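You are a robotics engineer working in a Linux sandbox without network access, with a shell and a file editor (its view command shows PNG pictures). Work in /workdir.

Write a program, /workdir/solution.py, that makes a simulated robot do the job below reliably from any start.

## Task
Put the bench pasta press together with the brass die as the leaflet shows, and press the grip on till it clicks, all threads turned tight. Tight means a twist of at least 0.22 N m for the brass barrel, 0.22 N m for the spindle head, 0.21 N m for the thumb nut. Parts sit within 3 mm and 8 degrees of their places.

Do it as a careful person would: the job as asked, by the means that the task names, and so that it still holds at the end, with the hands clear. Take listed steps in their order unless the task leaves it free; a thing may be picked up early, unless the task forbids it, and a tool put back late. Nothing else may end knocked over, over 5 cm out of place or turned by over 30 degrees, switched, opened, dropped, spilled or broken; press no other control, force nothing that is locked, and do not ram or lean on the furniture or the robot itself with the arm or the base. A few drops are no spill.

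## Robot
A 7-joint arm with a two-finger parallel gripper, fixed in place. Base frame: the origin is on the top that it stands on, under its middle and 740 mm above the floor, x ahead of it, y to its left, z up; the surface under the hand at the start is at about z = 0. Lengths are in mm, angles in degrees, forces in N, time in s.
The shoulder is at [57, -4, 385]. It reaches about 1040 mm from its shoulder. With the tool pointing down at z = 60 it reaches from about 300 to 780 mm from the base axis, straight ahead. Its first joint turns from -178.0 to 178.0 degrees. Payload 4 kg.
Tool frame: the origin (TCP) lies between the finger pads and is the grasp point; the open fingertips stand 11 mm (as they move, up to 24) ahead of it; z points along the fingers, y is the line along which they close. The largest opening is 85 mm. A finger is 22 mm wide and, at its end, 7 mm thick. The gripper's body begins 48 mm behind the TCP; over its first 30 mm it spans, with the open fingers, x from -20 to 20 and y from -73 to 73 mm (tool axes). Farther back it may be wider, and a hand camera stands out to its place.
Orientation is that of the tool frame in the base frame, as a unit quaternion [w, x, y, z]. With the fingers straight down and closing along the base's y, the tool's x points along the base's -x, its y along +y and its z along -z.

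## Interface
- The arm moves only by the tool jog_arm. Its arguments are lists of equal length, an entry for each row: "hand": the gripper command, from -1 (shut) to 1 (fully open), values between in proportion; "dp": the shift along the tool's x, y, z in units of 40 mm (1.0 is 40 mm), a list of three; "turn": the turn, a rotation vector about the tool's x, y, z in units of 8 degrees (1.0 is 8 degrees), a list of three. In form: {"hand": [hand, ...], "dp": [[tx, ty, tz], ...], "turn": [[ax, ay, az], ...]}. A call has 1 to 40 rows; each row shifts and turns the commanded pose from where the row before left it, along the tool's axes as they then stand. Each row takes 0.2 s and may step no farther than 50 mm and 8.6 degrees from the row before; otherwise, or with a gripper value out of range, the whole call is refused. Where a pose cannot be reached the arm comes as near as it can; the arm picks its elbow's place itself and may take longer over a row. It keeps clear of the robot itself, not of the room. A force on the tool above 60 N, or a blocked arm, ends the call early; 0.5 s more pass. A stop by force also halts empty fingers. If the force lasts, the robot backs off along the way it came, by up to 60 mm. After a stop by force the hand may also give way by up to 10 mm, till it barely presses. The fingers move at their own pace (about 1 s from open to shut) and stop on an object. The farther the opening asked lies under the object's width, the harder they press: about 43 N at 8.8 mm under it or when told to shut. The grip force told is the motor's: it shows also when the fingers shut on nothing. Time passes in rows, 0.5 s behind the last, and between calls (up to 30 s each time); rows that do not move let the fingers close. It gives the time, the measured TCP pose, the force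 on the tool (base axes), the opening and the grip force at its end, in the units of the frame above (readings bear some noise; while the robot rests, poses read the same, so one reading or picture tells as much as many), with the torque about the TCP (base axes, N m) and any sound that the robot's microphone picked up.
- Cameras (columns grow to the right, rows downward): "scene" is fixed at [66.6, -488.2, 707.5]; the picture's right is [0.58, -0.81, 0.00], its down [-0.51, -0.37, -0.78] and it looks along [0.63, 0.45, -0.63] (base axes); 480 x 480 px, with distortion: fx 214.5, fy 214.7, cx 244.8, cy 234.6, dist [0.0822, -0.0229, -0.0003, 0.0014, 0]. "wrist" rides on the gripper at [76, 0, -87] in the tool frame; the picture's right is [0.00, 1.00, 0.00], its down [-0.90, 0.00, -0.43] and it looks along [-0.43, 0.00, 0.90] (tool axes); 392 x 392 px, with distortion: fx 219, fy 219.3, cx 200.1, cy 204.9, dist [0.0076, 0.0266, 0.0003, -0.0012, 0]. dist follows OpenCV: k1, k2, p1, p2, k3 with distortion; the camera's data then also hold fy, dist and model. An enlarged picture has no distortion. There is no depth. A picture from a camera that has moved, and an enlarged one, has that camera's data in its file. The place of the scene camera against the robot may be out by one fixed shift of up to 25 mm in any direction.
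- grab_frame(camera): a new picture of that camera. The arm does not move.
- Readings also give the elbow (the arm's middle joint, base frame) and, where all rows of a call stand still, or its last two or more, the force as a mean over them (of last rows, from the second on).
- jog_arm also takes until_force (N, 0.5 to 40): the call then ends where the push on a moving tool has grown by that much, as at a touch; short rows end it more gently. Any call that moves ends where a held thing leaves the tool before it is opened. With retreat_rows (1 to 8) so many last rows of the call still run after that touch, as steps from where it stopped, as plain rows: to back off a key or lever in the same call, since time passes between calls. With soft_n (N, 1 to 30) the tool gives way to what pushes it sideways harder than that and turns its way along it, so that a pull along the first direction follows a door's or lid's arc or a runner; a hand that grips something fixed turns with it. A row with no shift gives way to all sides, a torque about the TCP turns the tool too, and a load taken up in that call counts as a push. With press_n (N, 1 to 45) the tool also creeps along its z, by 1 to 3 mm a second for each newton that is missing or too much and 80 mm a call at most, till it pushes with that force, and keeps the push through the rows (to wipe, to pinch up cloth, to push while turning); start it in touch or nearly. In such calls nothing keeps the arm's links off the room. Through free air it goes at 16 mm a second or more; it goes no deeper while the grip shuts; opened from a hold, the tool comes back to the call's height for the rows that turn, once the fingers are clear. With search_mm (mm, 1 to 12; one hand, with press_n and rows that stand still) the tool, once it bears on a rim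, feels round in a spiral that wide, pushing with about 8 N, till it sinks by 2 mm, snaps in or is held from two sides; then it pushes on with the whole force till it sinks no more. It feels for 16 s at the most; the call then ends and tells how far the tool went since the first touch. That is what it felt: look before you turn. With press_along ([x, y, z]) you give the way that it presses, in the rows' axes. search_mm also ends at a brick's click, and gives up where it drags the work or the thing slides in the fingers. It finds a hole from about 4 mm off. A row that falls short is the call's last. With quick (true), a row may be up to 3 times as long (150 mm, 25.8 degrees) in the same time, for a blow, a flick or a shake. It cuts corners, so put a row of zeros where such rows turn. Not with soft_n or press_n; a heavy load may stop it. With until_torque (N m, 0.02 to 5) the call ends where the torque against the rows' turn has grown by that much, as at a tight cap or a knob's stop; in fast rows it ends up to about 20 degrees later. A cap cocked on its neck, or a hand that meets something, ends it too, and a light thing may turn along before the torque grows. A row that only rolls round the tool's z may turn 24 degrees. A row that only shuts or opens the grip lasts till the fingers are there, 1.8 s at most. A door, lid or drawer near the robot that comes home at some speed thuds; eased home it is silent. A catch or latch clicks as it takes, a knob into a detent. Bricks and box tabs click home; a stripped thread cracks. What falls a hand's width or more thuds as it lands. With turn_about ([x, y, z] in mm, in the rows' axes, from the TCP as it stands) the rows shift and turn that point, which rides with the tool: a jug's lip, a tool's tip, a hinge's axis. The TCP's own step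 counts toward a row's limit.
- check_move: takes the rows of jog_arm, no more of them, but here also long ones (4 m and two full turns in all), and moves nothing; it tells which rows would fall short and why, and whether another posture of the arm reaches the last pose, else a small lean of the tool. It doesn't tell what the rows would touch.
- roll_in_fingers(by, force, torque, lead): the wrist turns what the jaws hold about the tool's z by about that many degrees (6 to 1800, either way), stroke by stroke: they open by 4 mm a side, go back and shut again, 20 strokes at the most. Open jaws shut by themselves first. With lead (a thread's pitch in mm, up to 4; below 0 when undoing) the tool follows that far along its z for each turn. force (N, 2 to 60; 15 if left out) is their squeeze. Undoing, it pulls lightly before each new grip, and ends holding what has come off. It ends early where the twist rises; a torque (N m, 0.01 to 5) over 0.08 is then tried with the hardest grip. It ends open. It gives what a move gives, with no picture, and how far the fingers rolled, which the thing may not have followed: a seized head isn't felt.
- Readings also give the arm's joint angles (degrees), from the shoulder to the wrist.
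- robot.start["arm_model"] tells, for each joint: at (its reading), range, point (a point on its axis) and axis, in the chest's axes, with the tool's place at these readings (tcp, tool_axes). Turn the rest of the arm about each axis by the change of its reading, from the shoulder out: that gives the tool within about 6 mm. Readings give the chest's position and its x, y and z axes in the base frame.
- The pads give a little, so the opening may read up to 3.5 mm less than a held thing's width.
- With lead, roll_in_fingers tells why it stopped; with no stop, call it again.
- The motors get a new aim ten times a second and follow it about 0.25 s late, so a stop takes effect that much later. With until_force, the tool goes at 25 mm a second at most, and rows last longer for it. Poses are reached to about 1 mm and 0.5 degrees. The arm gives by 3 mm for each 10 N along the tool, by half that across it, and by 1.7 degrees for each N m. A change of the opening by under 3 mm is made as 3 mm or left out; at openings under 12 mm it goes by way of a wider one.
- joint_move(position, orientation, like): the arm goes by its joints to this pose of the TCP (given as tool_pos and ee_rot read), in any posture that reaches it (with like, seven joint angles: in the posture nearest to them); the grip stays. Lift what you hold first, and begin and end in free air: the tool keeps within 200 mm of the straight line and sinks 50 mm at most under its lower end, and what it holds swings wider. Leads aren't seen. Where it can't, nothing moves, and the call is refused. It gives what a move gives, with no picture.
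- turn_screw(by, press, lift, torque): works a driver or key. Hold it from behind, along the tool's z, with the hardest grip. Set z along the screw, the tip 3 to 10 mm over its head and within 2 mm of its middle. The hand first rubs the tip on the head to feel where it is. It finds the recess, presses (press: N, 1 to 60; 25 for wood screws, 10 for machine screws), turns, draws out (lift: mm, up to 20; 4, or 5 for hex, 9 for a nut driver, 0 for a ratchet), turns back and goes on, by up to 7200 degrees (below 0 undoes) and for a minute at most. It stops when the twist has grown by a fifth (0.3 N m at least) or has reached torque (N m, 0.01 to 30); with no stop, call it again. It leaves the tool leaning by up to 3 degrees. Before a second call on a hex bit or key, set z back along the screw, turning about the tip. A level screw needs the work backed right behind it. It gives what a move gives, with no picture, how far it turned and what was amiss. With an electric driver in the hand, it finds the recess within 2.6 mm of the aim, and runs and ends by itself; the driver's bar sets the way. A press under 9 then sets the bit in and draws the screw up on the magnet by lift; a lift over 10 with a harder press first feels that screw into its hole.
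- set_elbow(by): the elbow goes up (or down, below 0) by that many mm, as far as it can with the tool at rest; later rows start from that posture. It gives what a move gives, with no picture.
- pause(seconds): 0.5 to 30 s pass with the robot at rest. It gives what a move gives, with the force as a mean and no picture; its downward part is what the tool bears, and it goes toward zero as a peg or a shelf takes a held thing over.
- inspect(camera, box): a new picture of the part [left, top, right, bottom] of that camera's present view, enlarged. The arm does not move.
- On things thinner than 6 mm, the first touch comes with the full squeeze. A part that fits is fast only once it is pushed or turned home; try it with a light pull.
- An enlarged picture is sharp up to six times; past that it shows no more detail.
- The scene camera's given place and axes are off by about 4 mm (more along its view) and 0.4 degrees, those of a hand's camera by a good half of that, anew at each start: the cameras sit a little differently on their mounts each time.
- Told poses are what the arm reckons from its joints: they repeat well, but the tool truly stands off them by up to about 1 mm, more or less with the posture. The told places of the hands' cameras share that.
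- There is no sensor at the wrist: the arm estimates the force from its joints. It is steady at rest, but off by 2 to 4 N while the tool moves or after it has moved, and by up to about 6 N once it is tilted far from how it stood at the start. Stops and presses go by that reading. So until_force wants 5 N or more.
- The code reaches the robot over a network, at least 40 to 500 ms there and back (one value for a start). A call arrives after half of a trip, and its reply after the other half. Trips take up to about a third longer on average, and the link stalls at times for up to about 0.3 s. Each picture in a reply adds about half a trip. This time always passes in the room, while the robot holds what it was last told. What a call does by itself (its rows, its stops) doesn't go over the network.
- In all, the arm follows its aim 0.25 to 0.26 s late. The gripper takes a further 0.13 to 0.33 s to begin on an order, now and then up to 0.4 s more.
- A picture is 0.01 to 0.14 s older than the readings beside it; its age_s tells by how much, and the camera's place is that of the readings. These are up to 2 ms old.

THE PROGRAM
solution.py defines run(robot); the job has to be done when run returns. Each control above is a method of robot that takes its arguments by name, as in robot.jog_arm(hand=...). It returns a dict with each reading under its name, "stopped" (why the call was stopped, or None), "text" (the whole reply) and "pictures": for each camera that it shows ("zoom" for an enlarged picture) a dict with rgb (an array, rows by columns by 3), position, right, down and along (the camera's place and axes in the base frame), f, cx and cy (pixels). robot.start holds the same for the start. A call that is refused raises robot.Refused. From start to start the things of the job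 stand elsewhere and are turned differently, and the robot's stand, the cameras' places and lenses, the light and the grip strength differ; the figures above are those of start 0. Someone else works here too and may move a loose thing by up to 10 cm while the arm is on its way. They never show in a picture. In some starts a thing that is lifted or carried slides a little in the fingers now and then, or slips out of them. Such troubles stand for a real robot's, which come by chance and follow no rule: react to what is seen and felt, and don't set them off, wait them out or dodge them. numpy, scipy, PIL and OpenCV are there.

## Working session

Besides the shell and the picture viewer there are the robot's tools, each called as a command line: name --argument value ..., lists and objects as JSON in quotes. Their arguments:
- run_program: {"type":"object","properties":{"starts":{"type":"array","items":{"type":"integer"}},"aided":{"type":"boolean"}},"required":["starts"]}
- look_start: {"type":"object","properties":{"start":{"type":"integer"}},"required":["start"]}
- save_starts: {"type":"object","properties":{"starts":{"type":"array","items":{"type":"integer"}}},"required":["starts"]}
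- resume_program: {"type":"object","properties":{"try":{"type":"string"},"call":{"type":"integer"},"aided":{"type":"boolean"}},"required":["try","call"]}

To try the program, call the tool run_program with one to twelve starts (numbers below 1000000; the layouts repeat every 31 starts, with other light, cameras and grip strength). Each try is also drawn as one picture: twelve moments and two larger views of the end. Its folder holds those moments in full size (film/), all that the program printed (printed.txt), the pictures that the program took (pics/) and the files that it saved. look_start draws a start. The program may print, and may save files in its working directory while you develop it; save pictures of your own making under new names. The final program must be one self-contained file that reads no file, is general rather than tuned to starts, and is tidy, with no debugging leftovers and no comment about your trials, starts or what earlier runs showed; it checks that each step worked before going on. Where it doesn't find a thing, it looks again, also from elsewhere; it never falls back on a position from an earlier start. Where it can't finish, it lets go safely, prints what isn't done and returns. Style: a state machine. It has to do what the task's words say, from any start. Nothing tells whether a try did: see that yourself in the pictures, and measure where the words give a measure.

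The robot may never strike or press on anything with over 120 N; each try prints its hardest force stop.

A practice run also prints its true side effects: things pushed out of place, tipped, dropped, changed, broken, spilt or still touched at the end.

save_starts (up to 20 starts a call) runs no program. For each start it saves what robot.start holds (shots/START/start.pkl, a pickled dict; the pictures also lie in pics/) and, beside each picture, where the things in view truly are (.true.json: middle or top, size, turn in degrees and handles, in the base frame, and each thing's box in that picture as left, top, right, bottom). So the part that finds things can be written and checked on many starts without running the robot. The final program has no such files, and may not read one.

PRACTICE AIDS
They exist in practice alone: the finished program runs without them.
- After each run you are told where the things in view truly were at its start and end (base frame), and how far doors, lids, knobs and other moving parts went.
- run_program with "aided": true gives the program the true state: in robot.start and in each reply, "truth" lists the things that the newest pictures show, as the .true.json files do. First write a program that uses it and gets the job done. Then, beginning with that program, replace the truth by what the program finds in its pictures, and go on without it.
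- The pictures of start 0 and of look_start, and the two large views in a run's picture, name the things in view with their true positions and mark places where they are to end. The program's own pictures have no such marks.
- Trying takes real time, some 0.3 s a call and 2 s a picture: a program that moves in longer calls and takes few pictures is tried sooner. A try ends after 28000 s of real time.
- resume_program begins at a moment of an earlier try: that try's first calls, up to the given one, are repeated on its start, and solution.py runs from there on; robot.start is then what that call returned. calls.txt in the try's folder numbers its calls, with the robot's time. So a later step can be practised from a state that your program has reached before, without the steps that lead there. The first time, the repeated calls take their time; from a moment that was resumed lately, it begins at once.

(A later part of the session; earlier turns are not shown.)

```bash
cd /workdir; grep -v '^>>' data/b037/037_start145/log.txt | head -150
```

```text
===== FIND_STAND 0 t 0.0 call 0
===== CALIBRATE 0 t 0.0 call 2
cal 12 stand score 0.67 len 7669 [ 0.2  1.2 -2.4] [488.5 -64.   -0. ]
===== SURVEY 0 t 35.4 call 12
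leaflet 14 leaflet score 0.0 len 0 [536.9 188.5 133.9]
spot 16 [ 552.1 -132.6   15. ] ('spindle head', array([ 565.8, -107.3,   19.2]), 0.68, 320)
spot 17 [232.3  61.9  15. ] ('blue die', array([233.2,  62.7,   9. ]), 0.79, 166)
spot 18 [431.1 100.9  15. ] ('piston', array([430.1, 100.5,  21. ]), 0.79, 222)
spot 19 [394.3 -56.3  15. ] ('brass die', array([393.5, -65.8,   9. ]), 0.61, 88)
spot 20 [ 251.5 -125.3   15. ] ('brass barrel', array([ 224.9, -147.3,   33. ]), 0.8, 390)
spot 21 [ 713.  -393.2   15. ] None
spot 22 [ 663.7 -312.8   15. ] ('thumb nut', array([ 663.7, -312.7,    9.5]), 0.87, 82)
spot 25 [ 457.1 -314.5   15. ] ('wooden grip', array([ 460. , -309.8,   12.8]), 0.79, 111)
spot 28 [ 667.7 -421.3   15. ] ('crank arm', array([ 687.2, -414.5,   14. ]), 0.96, 222)
===== LOCATE 0 t 57.0 call 28
spot 31 brass die score 0.75 len 408
spot 31 [393.6 -65.4  15. ] ('brass die', array([393.2, -65.5,   9. ]), 0.75, 145)
rest? [([398.0, -58.0], 0.02, 240), ([395.0, -80.0], 0.02, 309), ([377.0, -57.0], 0.08, 294)]
refine 33 brass die score 0.89 len 823 [393.2 -65.6   9. ] 0
refine 35 brass die score 0.89 len 823 [393.2 -65.6   9. ] 0
===== TAKE 0 t 65.7 call 35
plan MOUNT 2.4 w 53 open 75.0 lean 0 pitch 0 [ 0.   0.  25.7] 1.4 0.0
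confirm 40 brass die score 0.93 len 412 [0.3 0.3 0.2] [0.3 0.3 0. ] 0.93
held 45 brass die score 0.99 len 282 ([0.99, 0.99, 0.99, 0.99, 0.99], 5) [0.5 0.4] [394.1 -65.8  70. ]
===== MOUNT 0 t 84.7 call 45
held 49 brass die score 0.96 len 282 ([0.95, 0.95, 0.95, 0.95, 0.96], 5) [0.2 0.1] [489.  -64.3 111.9]
stack 49 stand score 0.65 len 655 [-0.2  0.2  0.3]
off 0.9 0.3
depth -0.34565672885854326
held 52 brass die score 0.95 len 279 ([0.95, 0.94, 0.94, 0.54, 0.94], 5) [0.4 0.2] [488.5 -63.8  95. ]
===== CHECK 1 t 98.3 call 54
check 57 brass die score 0.87 len 403 [ 0.   0.2 -0.3] 0.2 0.0
===== LOCATE 1 t 102.7 call 57
spot 60 brass barrel score 0.72 len 674
spot 60 [ 208.5 -157.    15. ] ('brass barrel', array([ 224.4, -146.8,   33. ]), 0.72, 218)
rest? [([214.0, -159.0], 0.79, 148), ([262.0, -117.0], 0.26, 74), ([265.0, -275.0], 0.01, 332)]
rest 61 crank rest score 0.0 len 0 [ 213.8 -158.9    6. ]
refine 62 brass barrel score 0.71 len 1668 [ 224.3 -146.9   33. ] 97
refine 64 brass barrel score 0.71 len 1668 [ 224.3 -146.9   33. ] 97
===== TAKE 1 t 110.6 call 64
plan MOUNT 2.1 w 54.8 open 76.8 lean 40 pitch 60 [ 9.9 -2.6 50.4] 0.8 0.0
confirm 68 brass barrel score 0.75 len 696 [ 0.2  0.1 -0.5] [ 0.1 -0.   0. ] 0.74
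held 73 brass barrel score 0.67 len 503 ([0.65, 0.67, 0.67, 0.67, 0.66], 5) [0.9 0.1] [314.2 -87.7  74.7]
===== MOUNT 1 t 126.7 call 73
held 78 brass barrel score 0.68 len 500 ([0.68, 0.68, 0.67, 0.67, 0.67], 5) [0.4 1.5] [488.1 -62.8 123.7]
stack 78 brass die score 0.76 len 792 [-0.1  0.5  0. ]
off 0.8 1.6
depth 0.0958278211268464
held 81 brass barrel score 0.78 len 502 ([0.78, 0.75, 0.76, 0.76, 0.76], 5) [0.3 0.9] [488.  -63.7  95.9]
===== CHECK 2 t 144.6 call 83
check 86 brass barrel score 0.8 len 909 [-0.   0.1 -1.1] 0.6 0.0
===== FASTEN 2 t 147.9 call 86
stack 90 brass barrel score 0.91 len 937 [-0.  -0.2 -0.8]
===== CHECK 2 t 317.0 call 123
check 127 brass barrel score 0.85 len 910 [-0.3  0.1 -1.3] 0.3 -0.0
===== LOCATE 2 t 324.0 call 127
spot 132 piston score 0.8 len 558
spot 132 [430.4 100.3  15. ] ('piston', array([430.4, 100.7,  21. ]), 0.8, 222)
spot 133 thumb nut score 0.0 len 0
spot 133 [454.1   4.8  15. ] None
refine 134 piston score 0.68 len 1088 [430.4 101.3  21. ] 0
refine 136 piston score 0.68 len 1088 [430.4 101.3  21. ] 0
===== TAKE 2 t 337.0 call 136
plan MOUNT 2.5 w 18 open 40.0 lean 10 pitch 10 [ 0.   2.8 55. ] 1.4 0.0
confirm 139 piston score 0.91 len 534 [ 0.3 -1.  -0.3] [ 0.3 -0.8  0. ] 0.91
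held 144 piston score 0.82 len 342 ([0.82, 0.82, 0.82, 0.82, 0.82], 5) [0.5 0.3] [431.1 101.1  70.1]
===== MOUNT 2 t 354.4 call 144
held 148 piston score 0.79 len 342 ([0.79, 0.79, 0.79, 0.79, 0.79], 5) [0.4 0.2] [488.5 -63.8 197.4]
stack 148 brass barrel score 0.83 len 438 [ 0.1 -0.3 -0.4]
off 0.8 0.2
depth 0.6107409778088595
held 151 piston score 0.75 len 144 ([0.75, 0.75, 0.75, 0.75, 0.48], 5) [0.3 0.4] [488.5 -64.3 158.4]
===== CHECK 3 t 368.3 call 153
check 155 piston score 0.66 len 377 [-0.7  0.6 -1.4] 0.1 0.0
===== LOCATE 3 t 370.6 call 155
spot 159 spindle head score 0.66 len 1027
spot 159 [ 550.3 -133.1   15. ] ('spindle head', array([ 565.9, -107.4,   19.2]), 0.66, 263)
refine 160 spindle head score 0.65 len 1967 [ 565.8 -107.3   19.2] 111
refine 163 spindle head score 0.65 len 1967 [ 565.8 -107.3   19.2] 111
===== TAKE 3 t 379.7 call 163
plan PARK 2.0 w 64.8 open 85.0 lean 31 pitch 140 [ 3.4 -0.9 -2.6] 1.0 0.2
confirm 168 spindle head score 0.9 len 785 [ 1.   1.1 -1.3] [-1.5  0.9  0. ] 0.63
held 173 spindle head score 0.89 len 620 ([0.5, 0.63, 0.63, 0.63, 0.89], 5) [ 0.7 14.3] [ 543.8 -142.1  106.9]
===== PARK 3 t 405.1 call 173
held 175 spindle head score 0.92 len 618 ([0.92, 0.92, 0.92, 0.92, 0.92], 5) [0.4 0.1] [ 569.7 -222.7   83.9]
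===== LOCATE 3 t 414.9 call 179
spot 182 thumb nut score 0.0 len 0
spot 182 [ 576.5 -212.4   15. ] None
spot 183 thumb nut score 0.88 len 173
spot 183 [ 664.5 -313.    15. ] ('thumb nut', array([ 663.4, -313. ,    9.5]), 0.88, 84)
spot 184 thumb nut score 0.0 len 0
spot 184 [ 539.1 -100.3   15. ] None
SETBACK the spindle head is no longer where it was
===== RECOVER 3 t 419.0 call 184
===== SURVEY 3 t 423.3 call 185
spot 188 spindle head score 0.41 len 1144
spot 188 [ 579.7 -213.5   15. ] ('spindle head', array([ 601.2, -191.8,   19.2]), 0.41, 6)
spot 189 crank arm score 0.93 len 588
spot 189 [ 662.4 -425.4   15. ] ('crank arm', array([ 686.6, -414.5,   14. ]), 0.93, 310)
spot 190 thumb nut score 0.9 len 174
spot 190 [ 663.8 -313.5   15. ] ('thumb nut', array([ 663.5, -313.4,    9.5]), 0.9, 88)
spot 191 wooden grip score 0.75 len 284
spot 191 [ 455.2 -313.9   15. ] ('wooden grip', array([ 459.8, -309.9,   12.8]), 0.75, 100)
===== LOCATE 3 t 425.2 call 191
spot 194 thumb nut score 0.0 len 0
spot 194 [ 577.2 -212.6   15. ] None
spot 195 thumb nut score 0.86 len 173
spot 195 [ 663.9 -313.    15. ] ('thumb nut', array([ 663.5, -313.2,    9.5]), 0.86, 80)
spot 196 thumb nut score 0.0 len 0
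spot 196 [ 536.9 -103.3   15. ] None
SETBACK the spindle head is no longer where it was
===== RECOVER 3 t 429.6 call 196
===== SURVEY 3 t 433.9 call 197
spot 200 spindle head score 0.4 len 1144
spot 200 [ 579.3 -213.8   15. ] ('spindle head', array([ 601.2, -191.6,   19.2]), 0.4, 4)
spot 201 crank arm score 0.93 len 606
spot 201 [ 665.6 -423.7   15. ] ('crank arm', array([ 686.6, -414.5,   14. ]), 0.93, 323)
spot 202 thumb nut score 0.91 len 174
spot 202 [ 663.7 -313.8   15. ] ('thumb nut', array([ 663.6, -313.4,    9.5]), 0.91, 89)
spot 203 wooden grip score 0.75 len 284
spot 203 [ 456.9 -314.1   15. ] ('wooden grip', array([ 459.8, -309.9,   12.8]), 0.75, 100)
===== LOCATE 3 t 435.8 call 203
spot 206 thumb nut score 0.0 len 0
spot 206 [ 577.5 -212.5   15. ] None
spot 207 thumb nut score 0.85 len 177
spot 207 [ 663.3 -313.3   15. ] ('thumb nut', array([ 663.4, -313.1,    9.5]), 0.85, 80)
spot 208 thumb nut score 0.0 len 0
spot 208 [ 538.5 -103.    15. ] None
SETBACK the spindle head is no longer where it was
===== RECOVER 3 t 440.7 call 208
===== SURVEY 3 t 445.0 call 209
spot 212 spindle head score 0.42 len 1142
spot 212 [ 579.2 -213.9   15. ] ('spindle head', array([ 600.9, -191.6,   19.2]), 0.42, 21)
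spot 213 crank arm score 0.93 len 591
spot 213 [ 664.2 -424.5   15. ] ('crank arm', array([ 686.2, -414.5,   14. ]), 0.93, 313)
spot 214 thumb nut score 0.88 len 175
spot 214 [ 663.8 -312.4   15. ] ('thumb nut', array([ 663.2, -313.3,    9.5]), 0.88, 84)
spot 215 wooden grip score 0.75 len 281
spot 215 [ 456.5 -312.7   15. ] ('wooden grip', array([ 459.4, -309.8,   12.8]), 0.75, 99)
===== LOCATE 3 t 446.8 call 215
spot 218 thumb nut score 0.0 len 0
spot 218 [ 577.2 -213.1   15. ] None
spot 219 thumb nut score 0.9 len 172
spot 219 [ 664.  -313.4   15. ] ('thumb nut', array([ 663.6, -313. ,    9.5]), 0.9, 86)
spot 220 thumb nut score 0.0 len 0
spot 220 [ 538.2 -103.8   15. ] None
SETBACK the spindle head is no longer where it was
===== RECOVER 3 t 451.1 call 220
===== SURVEY 3 t 455.3 call 221
spot 224 spindle head score 0.42 len 1144
```

```bash
cd /workdir; cat src/00_head.py src/20_kit.py src/30_fit.py src/35_find.py
```

```text
"""Puts the bench pasta press together: die, barrel, piston, spindle head, crank, nut, grip.

Lengths are in mm and angles in degrees. A pose is a 4 x 4 matrix in the base frame.
"""
import math
from collections import Counter
from contextlib import suppress
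from dataclasses import dataclass, replace
from enum import Enum, auto
from functools import cache

import cv2
import numpy as np
from scipy.spatial.transform import Rotation as Rot

X, Y, Z = np.eye(3)


# ---------------------------------------------------------------- poses

def unit(v):
    v = np.asarray(v, float)
    return v / np.maximum(np.linalg.norm(v, axis=-1, keepdims=True), 1e-9)


def wrap(angle, period=360):
    return (angle + period / 2) % period - period / 2


def turn(axis, angle):
    return Rot.from_rotvec(unit(axis) * math.radians(angle)).as_matrix()


def heading(angle):
    return np.array([math.cos(math.radians(angle)), math.sin(math.radians(angle)), 0.0])


def bearing(v):
    return math.degrees(math.atan2(v[1], v[0]))


def angle_between(a, b):
    return math.degrees(math.acos(np.clip(unit(a) @ unit(b), -1, 1)))


def axes_from(z, x):
    """Axes with the given z, their x as near to the given one as can be."""
    z = unit(z)
    x = unit(x - z * (z @ x))
    return np.column_stack([x, np.cross(z, x), z])


def pose(place=(0, 0, 0), axes=None):
    T = np.eye(4)
    T[:3, 3] = place
    if axes is not None:
        T[:3, :3] = axes
    return T


def about(point, rotation):
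    """The motion that turns the world about a point."""
    return pose(point - rotation @ point, rotation)


def inverse(T):
    return np.linalg.inv(T)


def carry(T, points):
    return points @ T[:3, :3].T + T[:3, 3]


def gap(A, B):
    """How far apart two poses are, in mm and in degrees."""
    swing = Rot.from_matrix(A[:3, :3].T @ B[:3, :3]).magnitude()
    return np.linalg.norm(A[:3, 3] - B[:3, 3]), math.degrees(swing)


def twist(x):
    """The pose for a shift x[:3] and a rotation vector x[3:] in degrees."""
    return pose(x[:3], Rot.from_rotvec(np.radians(x[3:])).as_matrix())


def spread_over(length, spacing):
    """Evenly spaced fractions of a length."""
    count = max(1, round(length / spacing))
    return (np.arange(count) + 0.5) / count


# ---------------------------------------------------------------- the kit
# Each part's z points up as it is mounted, from its underside.

RING = Lathe([(22, 70), (42, 70), (42, 88), (30.2, 88), (30.2, 99), (29, 100), (23, 100), (22, 99)])
STAND = Shape(
    "stand", "red", RING,
    Block((-16.5, 63, 10), (16.5, 95, 85)), Block((-16, 36, 70), (16, 68, 85)), Block((-60, 40, 0), (60, 124, 10)))
DIE_PROFILE = [(0, 0), (19.6, 0), (21.7, 2.4), (21.7, 6), (26.5, 6), (26.5, 17), (25.5, 18), (0, 18)]
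DIE = Shape("brass die", "brass", Lathe(DIE_PROFILE))
SPARE_DIE = Shape("blue die", "blue", Lathe(DIE_PROFILE))
BARREL = Shape("brass barrel", "brass", Lathe([
    (32.7, 0), (35.7, 0), (35.8, 26), (27.2, 26), (27.4, 96), (24.2, 96), (24.2, 22), (31, 22), (31, 1.6)], groove=(35.8, 22.2)))
PISTON = Shape("piston", "white", Lathe([
    (0, 0), (21.5, 0), (23.5, 2), (23.5, 19), (22.5, 20), (9, 20), (9, 41.2), (8.2, 42), (0, 42)]))
HEAD = Shape("spindle head", "brass", Lathe([
    (0, 12), (28.2, 12), (28.2, 1.6), (29.7, 0), (32.5, 0), (32.6, 15.6), (30.7, 17.6), (19.8, 17.6), (19.7, 37.7),
    (7, 37.7), (7, 66.7), (10.9, 66.7), (10.9, 70.8), (3, 70.8), (3, 92.4), (2, 93.6), (0, 93.6)], groove=(32.6, 12.1)))
SQUARE = Shape("spindle's square", "steel", Block((-5.5, -5.5, 70.8), (5.5, 5.5, 78)))
CRANK_THROW = 88.0
CRANK = Shape(
    "crank arm", "steel",
    Block((-16, -12, 0), (100, 12, 10)), Block((-6.2, -6.2, -0.01), (6.2, 6.2, 10.01), hollow=True),
    Lathe([(0, 10), (4, 10), (4, 27), (3, 28), (0, 28)], x=CRANK_THROW))
NUT = Shape("thumb nut", "black", Lathe([(3.4, 0), (6.9, 0), (6.9, 7), (13.8, 7), (13.8, 19), (3.4, 19)]))
GRIP = Shape("wooden grip", "beech", Lathe([
    (0, 20), (4.3, 20), (4.3, 1), (5.5, 0), (11, 0), (11.1, 20), (13.5, 36), (12.9, 47), (11.3, 50.5), (9, 52), (0, 52)],
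    groove=(11.1, 19.9)))
REST = Shape(
    "crank rest", "walnut",
    Block((-34, -24, 0), (-22, 24, 12)), Block((22, -24, 0), (34, 24, 12)), Block((-24, -8, 0), (24, 8, 4)))
LEAFLET = Shape("leaflet", "paper", Block((-210, 0, 0), (210, 2, 305)))
LEAFLET_LEAN = 29
ROBOT_MOUNT = Shape(
    "robot's mount", "black",
    Block((-112, -135, 0), (112, 210, 102)), Block((-100, 130, 0), (-30, 200, 1100)), Block((10, -50, 0), (110, 50, 330)))
WALLS = Shape("walls", "grey", Block((-900, 440, -100), (900, 900, 1500)), Block((-900, -900, -100), (-590, 900, 1500)))


# ---------------------------------------------------------------- measuring in pictures

class View:
    """A picture without distortion, with its camera's pose and what blocks its sight."""

    def __init__(self, rgb, focal, centre, camera):
        self.rgb, self.focal, self.centre, self.camera = rgb, focal, np.array(centre, float), camera
        self.lab = cv2.cvtColor(rgb.astype(np.float32) / 255, cv2.COLOR_RGB2Lab) * np.float32([1, 1.5, 1.5])
        self.blocked = np.zeros(rgb.shape[:2], np.uint8)
        self._slopes = {}

    @property
    def eye(self):
        return self.camera[:3, 3]

    def project(self, points):
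        local = carry(inverse(self.camera), points)
        return self.centre + self.focal * local[..., :2] / np.maximum(local[..., 2:], 1.0)

    def on_level(self, pixels, height):
        """Where the rays through some pixels meet a level plane."""
        flat = (np.asarray(pixels, float) - self.centre) / self.focal
        rays = flat @ self.camera[:3, :2].T + self.camera[:3, 2]
        return self.eye + rays * (height - self.eye[2]) / np.minimum(rays[..., 2:], -0.05)

    def scale(self, point):
        """Pixels per mm at a point."""
        return self.focal / max((point - self.eye) @ self.camera[:3, 2], 1.0)

    def cover(self, things, border=0):
        """The mask of the pixels that some things cover."""
        mask = np.zeros(self.rgb.shape[:2], np.uint8)
        for thing in things:
            for hull in (carry(thing.pose, hull) for hull in thing.shape.hulls):
                if ((hull - self.eye) @ self.camera[:3, 2]).max() > 1:
                    pixels = np.clip(self.project(hull), -2e4, 2e4)
                    cv2.fillConvexPoly(mask, cv2.convexHull(np.round(pixels).astype(np.int32)), 1)
        return cv2.dilate(mask, np.ones((2 * border + 1,) * 2, np.uint8))

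    def shows(self, pixels, mask=0):
        """Which of some pixels lie in the picture, with nothing in their way and outside a mask."""
        limit = np.array(self.blocked.shape[::-1]) - 3
        cells = np.clip(np.round(pixels), 0, limit).astype(int)
        return np.all((pixels > 2) & (pixels < limit), axis=1) & ((self.blocked | mask)[cells[:, 1], cells[:, 0]] == 0)

    def share_shown(self, thing):
        return self.shows(self.project(carry(thing.pose, thing.shape.corners))).mean()

    def slopes(self, blur):
        """The colour gradients along x and y, in units of the picture's usual gradient."""
        if blur not in self._slopes:
            smooth = cv2.GaussianBlur(self.lab, (0, 0), blur)
            dx, dy = cv2.Scharr(smooth, -1, 1, 0) / 32, cv2.Scharr(smooth, -1, 0, 1) / 32
            usual = np.percentile(np.sqrt((dx ** 2 + dy ** 2).sum(2)), 40) + 0.05
            self._slopes[blur] = dx / usual, dy / usual
        return self._slopes[blur]

    def trace(self, things, spacing, hiders=()):
        """The things' visible edge points, their pixels and their normals in the picture."""
        points, tangents = outline(things, self.eye, spacing, hiders)
        pixels = self.project(points)
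        along = unit(self.project(points + 0.1 * tangents) - pixels)
        shown = self.shows(pixels)
        return points[shown], pixels[shown], (along[:, ::-1] * [1, -1])[shown]

    def edges_across(self, pixels, normals, reach, blur):
        """Offsets and strengths (0 to 1) of the edges that cross each pixel's normal."""
        offsets = np.arange(-reach - 1, reach + 2, dtype=float)
        at = (pixels[:, None] + offsets[:, None] * normals[:, None]).astype(np.float32)
        dx, dy = (cv2.remap(d, at, None, cv2.INTER_CUBIC) for d in self.slopes(blur))
        nx, ny = normals.T[..., None, None]
        across, along = np.linalg.norm(dx * nx + dy * ny, axis=2), np.linalg.norm(dx * ny - dy * nx, axis=2)
        left, mid, right = across[:, :-2], across[:, 1:-1], across[:, 2:]
        peak = (mid > left) & (mid >= right)
        clear = np.maximum(mid - 1.5 * along[:, 1:-1] - 1, 0)
        shift = 0.5 * (right - left) / np.maximum(2 * mid - left - right, 1e-6)
        return offsets[1:-1] + peak * shift, peak * clear / (clear + 2)


def edge_rows(view, things, frame, hiders, width):
    """For one view: how each edge point moves with the things and with the camera, and the edges near it, in mm."""
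    scale = view.scale(frame[:3, 3])
    spacing = max(5 / scale, 0.7 * width)
    points, pixels, normals = view.trace(things, spacing, hiders)
    if not len(points):
        return None
    local = carry(inverse(view.camera), points)
    pull = np.column_stack([normals, -(normals * local[:, :2]).sum(1) / local[:, 2]])
    pull *= view.focal / local[:, 2:] / scale
    in_frame = pull @ view.camera[:3, :3].T @ frame[:3, :3]
    rows = np.hstack([in_frame, np.radians(np.cross(carry(inverse(frame), points), in_frame)),
                      -pull, -np.radians(np.cross(local, pull))])
    width_px = max(width * scale, 0.8)
    blur = 1.0 if width_px < 4 else 2.0
    offsets, strengths = view.edges_across(pixels, normals, math.ceil(3 * width_px), blur)
    return rows, offsets / scale, strengths, width_px / scale, spacing * len(rows)


@dataclass
class Fit:
    """The motion that lays things on their edges, the camera's own correction, and the share found of the edges' length."""

    motion: np.ndarray
    camera: np.ndarray
    score: float = 0.0
    length: float = 0.0

    @property
    def evidence(self):
        return (self.score - 0.4) * self.length


def fit(things, views, frame, slack, reach, hiders=(), camera_slack=(0, 0)):
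    """Moves things as one body till their edges lie on those of the views.

    `slack` gives the likely shifts and turns along the axes of `frame`; `reach` how far off the edges may be.
    """
    give = np.maximum(np.concatenate([slack, np.repeat(camera_slack, 3)]), 1e-4)
    stiffness = np.diag(1 / give ** 2)
    finest = max(0.2, 0.8 / max(view.scale(frame[:3, 3]) for view in views))
    rounds = max(1, math.ceil(math.log(max(reach / finest, 1), 1.7)))
    result, total = Fit(np.eye(4), np.eye(4)), np.zeros(12)
    for width in [*np.geomspace(max(reach, finest), finest, rounds + 1), finest]:
        moved, pivot = [thing.moved(result.motion) for thing in things], result.motion @ frame
        data = [edge_rows(view, moved, pivot, hiders, width) for view in views]
        data = [d for d in data if d is not None]
        if sum(len(d[0]) for d in data) < 12:
            return Fit(np.eye(4), np.eye(4))
        step = np.zeros(12)
        for _ in range(6):
            A, b, found = stiffness.copy(), -stiffness @ total, []
            for rows, offsets, strengths, sigma, _ in data:
                weights = strengths * np.exp(-0.5 * ((offsets - (rows @ step)[:, None]) / sigma) ** 2)
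                found.append(np.minimum(weights.max(1) * 3, 1))
                weights /= (weights.sum(1, keepdims=True) + 0.15) * len(rows) / 100 * max(sigma, 0.3) ** 2
                A += rows.T @ (rows * weights.sum(1, keepdims=True))
                b += rows.T @ (weights * offsets).sum(1)
            step = np.linalg.solve(A, b)
        total += step
        result = Fit(pivot @ twist(step[:6]) @ inverse(frame), result.camera @ twist(step[6:]),
                     float(np.concatenate(found).mean()), sum(d[4] for d in data))
        for view in views:
            view.camera = view.camera @ twist(step[6:])
    return result


# ---------------------------------------------------------------- finding things on the table

def resting(shape, tilt=0.0, roll=0.0, lift=0.0):
    """A shape lying on the table with its middle over the origin, tipped towards x."""
    axes = turn(Y, tilt) @ turn(X, roll)
    middle = axes @ shape.middle
    return pose((-middle[0], -middle[1], lift - (shape.corners @ axes[2]).min()), axes)


def against_table(view):
    """Each pixel's colour as the logarithm of its ratio to the bare table round it."""
    colour = np.log(cv2.GaussianBlur(view.rgb.astype(np.float32), (0, 0), 0.7) + 8)
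    tint = colour - colour.mean(2, keepdims=True)
    wooden = (view.blocked == 0) & (tint[..., 0] > tint[..., 1]) & (tint[..., 1] > tint[..., 2])
    if wooden.sum() < 100:
        return np.zeros_like(colour)
    ratio = colour - np.median(colour[wooden], axis=0)
    shrink = max(1.0, view.focal / view.eye[2] * 8)
    for limit in (2.5, 1.5):
        bare = (unlikeness(ratio) < limit) & (view.blocked == 0)
        sums = np.dstack([colour, np.ones(bare.shape, np.float32)]) * bare[..., None]
        sums = cv2.resize(sums, None, fx=1 / shrink, fy=1 / shrink, interpolation=cv2.INTER_AREA)
        sums = cv2.GaussianBlur(sums, (0, 0), 3) + 0.05 * cv2.GaussianBlur(sums, (0, 0), 12) + 1e-3 * sums.mean((0, 1))
        ratio = colour - cv2.resize(sums[..., :3] / (sums[..., 3:] + 1e-9), bare.shape[::-1])
    return ratio


def unlikeness(ratio):
    """Over one where a colour is more than the table's grain or a shadow."""
    light = ratio.mean(-1)
    tint = np.linalg.norm(ratio - light[..., None], axis=-1)
    return np.hypot(tint / 0.07, light / np.where(light > 0, 0.16, 0.26))


# Ranges of brightness, of green over red and of blue over green, all against the table.
COLOURS = {
    "red": [((-9, 9), (-9, -0.15), (0.05, 9))],
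    "blue": [((-9, 9), (0.42, 9), (0.3, 9))],
    "brass": [((-9, 9), (-0.3, 0.3), (-9, -0.19)), ((0.7, 9), (0, 0.42), (-9, 0.3))],
    "white": [((0.4, 9), (0.06, 0.42), (0.02, 0.45))],
    "paper": [((0.25, 9), (0.03, 0.42), (0, 0.45))],
    "steel": [((-9, 9), (0.08, 0.42), (0.05, 0.45))],
    "black": [((-9, 0.3), (0.08, 0.42), (0.05, 0.45))],
    "beech": [((0.14, 0.75), (-0.15, 0.1), (-0.28, 0.02))],
    "walnut": [((-9, -0.1), (-0.2, 0.12), (-0.1, 0.2))]}


def colour_masks(view):
    """For each of the colours, the pixels that have it."""
    ratio = against_table(view)
    measures = ratio.mean(2), ratio[..., 1] - ratio[..., 0], ratio[..., 2] - ratio[..., 1]
    within = lambda box: np.all([(low < m) & (m < high) for m, (low, high) in zip(measures, box)], axis=0)
    return {name: np.any([within(box) for box in boxes], axis=0) & (view.blocked == 0) for name, boxes in COLOURS.items()}


def spots(view, strength, size, height, least):
    """The places on a level where a map has its blobs of about some size, the strongest first."""
    sigma = size * view.focal / (view.eye[2] - height) / 2
    smooth = cv2.GaussianBlur(strength.astype(np.float32), (0, 0), sigma)
    blobs = smooth - 0.8 * cv2.GaussianBlur(smooth, (0, 0), 4 * sigma)
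    window = np.ones((2 * math.ceil(1.5 * sigma) + 1,) * 2, np.uint8)
    rows, columns = np.nonzero((blobs >= cv2.dilate(blobs, window)) & (blobs > least))
    order = np.argsort(-blobs[rows, columns])
    return view.on_level(np.column_stack([columns, rows])[order], height)


class Scan:
    """A view made ready for trying many outlines at many places."""

    BINS = 12

    def __init__(self, view, point, grain):
        """`grain` is the size that a pixel is to have at the point, in mm."""
        factor = min(1.0, 1 / (grain * view.scale(point)))
        size = tuple(round(factor * n) for n in view.rgb.shape[1::-1])
        factor = size[0] / view.rgb.shape[1]
        shrink = lambda picture: cv2.resize(picture, size, interpolation=cv2.INTER_AREA)
        self.view = View(shrink(view.rgb), view.focal * factor, (view.centre + 0.5) * factor - 0.5, view.camera)
        self.grain = 1 / self.view.scale(point)
        self.margin = max(size)
        unseen = shrink(view.blocked.astype(np.float32)) > 0
        dx, dy = self.view.slopes(1.0)
        maps = []
        for nx, ny, _ in (heading(180 * k / self.BINS) for k in range(self.BINS)):
            across, along = np.linalg.norm(dx * nx + dy * ny, axis=2), np.linalg.norm(dx * ny - dy * nx, axis=2)
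            clear = np.maximum(across - 2 * along - 1.5, 0)
            maps.append(cv2.GaussianBlur(cv2.dilate(clear / (clear + 3), np.ones((3, 3))), (0, 0), 1.0))
        self.colours = {name: shrink(mask.astype(np.float32)) for name, mask in colour_masks(view).items()}
        maps += self.colours.values()
        maps = np.where(unseen, 0.3, maps).astype(np.float32)
        self.maps = np.pad(maps, [(0, 0)] + [(self.margin, self.margin)] * 2, constant_values=0.3)

    def _sums(self, layers, pixels, shifts):
        _, height, width = self.maps.shape
        cells = np.round(pixels).astype(int) + self.margin
        index = (layers * height + cells[:, 1]) * width + cells[:, 0]
        return self.maps.take(index[:, None] + shifts @ [1, width], mode="clip").mean(0)

    def slide(self, thing, span):
        """Slides a thing over the table by up to `span`; gives how well it fits at the best place, and that thing."""
        view = self.view
        points, tangents = outline([thing], view.eye, 4 * self.grain)
        pixels = view.project(points)
        along = view.project(points + 0.1 * tangents) - pixels
        bins = np.round(np.arctan2(along[:, 0], -along[:, 1]) / np.pi * self.BINS).astype(int) % self.BINS
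        inside = view.cover([thing])
        if inside.sum() < 20:
            return 0.0, thing
        round_it = cv2.dilate(inside, np.ones((11, 11))) - cv2.dilate(inside, np.ones((5, 5)))
        steps = np.arange(-math.ceil(span / self.grain / 2), math.ceil(span / self.grain / 2) + 1) * 2
        shifts = np.stack(np.meshgrid(steps, steps), -1).reshape(-1, 2)
        score = self._sums(bins, pixels, shifts)
        layer = self.BINS + list(COLOURS).index(thing.shape.colour)
        for mask, weight in ((inside, 0.5), (round_it, -0.3)):
            cells = np.argwhere(mask)[:, ::-1]
            score += weight * self._sums(layer, cells[::len(cells) // 60 + 1], shifts)
        best = np.argmax(score)
        found = view.on_level(view.project(thing.middle) + shifts[best], thing.middle[2])
        return float(score[best]), thing.moved(pose(found - thing.middle))

    def area(self, colour, point, radius):
        """How many square mm near a point have a colour."""
        disc = np.zeros(self.view.blocked.shape, np.float32)
        cv2.circle(disc, self.view.project(point).astype(int).tolist(), int(radius / self.grain), 1, -1)
        return (disc * self.colours[colour]).sum() * self.grain ** 2

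    def best(self, shape, rest, point, span, yaws, keep=2):
        """The best few ways, well apart in their turn, that a shape could rest near a point."""
        point = self.view.on_level(self.view.project(point), carry(rest, shape.middle)[2]) * [1, 1, 0]
        tried = [(*self.slide(Thing(shape, pose(point, turn(Z, yaw)) @ rest), span), yaw) for yaw in yaws]
        kept = []
        for score, thing, yaw in sorted(tried, key=lambda entry: -entry[0]):
            if len(kept) < keep and all(abs(wrap(yaw - other)) > 45 for _, _, other in kept):
                kept.append((score, thing, yaw))
        return [entry[:2] for entry in kept]


# The ways that each part can lie, as (tilt, roll, number of turns to try); the usual way comes first.
LIES = {
    DIE: [(0, 0, 1), (180, 0, 1), (90, 0, 24)],
    SPARE_DIE: [(0, 0, 1)],
    BARREL: [(96.9, 0, 36), (0, 0, 1), (180, 0, 1)],
    PISTON: [(0, 0, 1), (90, 0, 24), (123, 0, 24)],
    HEAD: [(111.1, 0, 36), (0, 0, 1)],
    CRANK: [(0, 0, 36), (0, 90, 36), (0, -90, 36), (-10, 180, 36)],
    NUT: [(0, 0, 1), (180, 0, 1), (90, 0, 18), (45, 0, 18)],
    GRIP: [(86, 0, 24), (0, 0, 1), (180, 0, 1)]}


def settle(thing, views, reach, hiders=()):
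    """Fits a thing that lies on the table; gives it at its measured pose, and the Fit.

    A crank with its pin up may also lie on its rest or lean on it, and either way round.
    """
    starts = [(thing, [5, 5, 0, 0, 0, 6], 0.0)]
    if thing.shape is CRANK and thing.axis[2] > 0.8:
        starts, pixel = [], views[0].project(thing.middle)
        for yaw in bearing(thing.pose[:3, 0]) + np.array([0, 180]):
            for tilt, lift, give in ((0, 0, 0), (0, 12, 0), (18, 0, 1), (-18, 0, 1)):
                lie = pose(axes=turn(Z, yaw)) @ resting(CRANK, tilt, 0, lift)
                point = views[0].on_level(pixel, carry(lie, CRANK.middle)[2]) * [1, 1, 0]
                starts.append((Thing(CRANK, pose(point) @ lie), [5, 5, give, 2 * give, 2 * give, 6], 0.03 * give + lift / 1000))
    tries = []
    for start, slack, doubt in starts:
        result = fit([start], views, pose(start.middle), slack, reach, hiders)
        tries.append((result.score - doubt, start.moved(result.motion), result))
    return max(tries, key=lambda entry: entry[0])[1:]


def refine(thing, views, hiders):
    """Fits a thing in views from several sides, where it may also lean on something; gives it, and the Fit."""
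    shifts = (0, -7, 7) if thing.shape is CRANK else (0,)
    thing, result = max((settle(thing.moved(pose(thing.pose[:3, 0] * shift)), views, 4, hiders) for shift in shifts),
                        key=lambda entry: entry[1].score)
    starts = [thing]
    if thing.shape is CRANK:
        starts += [thing.moved(about(thing.middle, turn(heading(side), 12) @ turn(thing.axis, flip)))
                   for side in range(0, 360, 90) for flip in (0, 180)]
    tries = [(fit([start], views, pose(start.middle), [4, 4, 4, 5, 5, 5], 5, hiders), start) for start in starts]
    free_fit, start = max(tries, key=lambda entry: entry[0].score)
    free = start.moved(free_fit.motion)
    alike = abs(free.middle[2] - thing.middle[2]) < 3 and angle_between(free.axis, thing.axis) < 4
    if alike or free_fit.score < result.score + 0.04:
        return thing, result
    return free.moved(pose(Z * max(0, -carry(free.pose, free.shape.corners)[:, 2].min()))), free_fit


def recognise(view, point, shapes, upset=()):
    """The thing that lies near a point, with its Fit, or None. Shapes in `upset` may lie in any way."""
    scan, guesses = Scan(view, point, 1.0), []
    for shape in shapes:
        if scan.area(shape.colour, point, 45) > 3 * shape.radius:
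            for tilt, roll, turns in LIES[shape][:None if shape in upset else 1]:
                guesses += scan.best(shape, resting(shape, tilt, roll), point, 36, np.arange(turns) * 360 / turns)
    guesses.sort(key=lambda entry: -entry[0])
    found = []
    for likeness, guess in guesses[:5]:
        if likeness > max(0.45, guesses[0][0] - 0.35):
            thing, result = settle(guess, [view], 3)
            needed = 0.65 if thing.shape in (BARREL, HEAD) else 0.85
            if result.score + 0.35 * likeness > needed and view.share_shown(thing) > 0.35:
                found.append((thing, result))
    return max(found, key=lambda entry: entry[1].evidence, default=None)


def recognise_rest(view, point, hiders):
    """The crank's rest if it is within 90 mm of a point, or None; it is too like the table to make a spot."""
    tries = [settle(guess, [view], 3, hiders)
             for _, guess in Scan(view, point, 1.3).best(REST, resting(REST), point, 90, range(0, 180, 10), 3)]
    rest, result = max(tries, key=lambda entry: entry[1].evidence)
    log('rest?', [(np.round(t.place[:2]).tolist(), round(r.score, 2), round(r.length)) for t, r in tries])  #D
    return rest if (result.score - 0.35) * result.length > 55 else None


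def likely_parts(view, known):
    """The places in a view that could be parts other than the known ones."""
    colours = colour_masks(view)
    marks = np.any([colours[shape.colour] for shape in LIES], axis=0)
    return spots(view, marks & (view.cover(known, 3) == 0), 26, 15, 0.08)


def likely_stands(view):
    """The places in a view that could be the red stand."""
    return spots(view, colour_masks(view)["red"], 70, 50, 0.08)[:3]


def recognise_stand(view, point):
    """The stand if it is near a point, or None."""
    scan = Scan(view, point, 2.2)
    (_, stand), = scan.best(STAND, resting(STAND), point, 50, range(0, 360, 10), 1)
    likeness, stand = scan.slide(stand, 10)
    result = fit([stand], [view], pose(stand.middle), [8, 8, 0, 0, 0, 8], 5)
    return stand.moved(result.motion) if likeness > 0.6 and result.score > 0.5 else None


def recognise_leaflet(views, stand):
    """The leaflet that is propped up behind the stand."""
    view = max(views, key=lambda view: view.camera[:3, 2] @ stand.pose[:3, 1])
    point = carry(stand.pose, 255 * Y + 133 * Z)
    scan, yaws = Scan(view, point, 4), bearing(stand.pose[:3, 0]) + np.arange(-28, 29, 4)
    for span in (170, 50):
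        (_, leaflet), = scan.best(LEAFLET, resting(LEAFLET, 0, -LEAFLET_LEAN), point, span, yaws, 1)
        point = leaflet.middle
    return leaflet.moved(fit([leaflet], views, pose(point), [20, 20, 0, 0, 0, 5], 12, [stand]).motion)


def measure_between_pads(part, view, pads, hiders):
    """Fits a held part, which may have slid or swivelled between the pads; gives it, and the Fit.

    The less of the part shows, the more it is trusted to be where it was.
    """
    def attempt(slide, swivel, give):
        start = part.moved(about(pads[:3, 3], turn(pads[:3, 1], swivel)) @ pose(part.axis * slide))
        slack = [give, min(give, 0.7), give, 1, min(2 * give, 4), min(give, 1.5)]
        result = fit([start], [view], pads, slack, max(give, 1), hiders)
        seen = start.moved(result.motion)
        far, wide = gap(pads, seen.pose @ inverse(part.pose) @ pads)
        shown = min(1.0, result.length / (8 * part.shape.radius))
        return (result.score - 0.4) * shown - 0.015 * far - 0.04 * math.log1p(wide / 4), seen, result

    tries = [attempt(0, swivel, give) for swivel, give in ((0, 0.3), (0, 2), (0, 5), (-12, 3), (12, 3))]
    for swivels in ((0, -14, 14, -28, 28), (-42, 42, -56, 56, -70, 70, -84, 84)):
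        if max(tries, key=lambda entry: entry[0])[2].score < 0.55:
            tries += [attempt(slide, swivel, 4) for slide in (0, -9, 9, -18, 18) for swivel in swivels]
    measure_between_pads.tries=[round(t[2].score,2) for t in tries[:5]],len(tries)  #D
    return max(tries, key=lambda entry: entry[0])[1:]


def measure_mounted(part, views, hiders):
    """Fits a part on the press, where it may also sit high or askew; gives it, and the Fit."""
    starts = [(part, 1, 0.0)]
    if len(views) > 1:
        starts += [(part.moved(pose(Z * rise)), 4, 0.08) for rise in (8, 18, 32, 48)]
        starts += [(part.moved(pose(Z * 10) @ about(part.place, turn(heading(side), 14))), 4, 0.08) for side in range(0, 360, 90)]
    if part.shape is CRANK:
        starts.append((part.moved(about(part.place, turn(part.pose[:3, 1], 7))), 1, 0.0))
    tries = []
    for start, give, doubt in starts:
        result = fit([start], views, start.pose, [give, give, 2 + give, 2 * give, 2 * give, 3], 1.5 + give, hiders)
        tries.append((result.score - doubt, start.moved(result.motion), result))
    return max(tries, key=lambda entry: entry[0])[1:]
```

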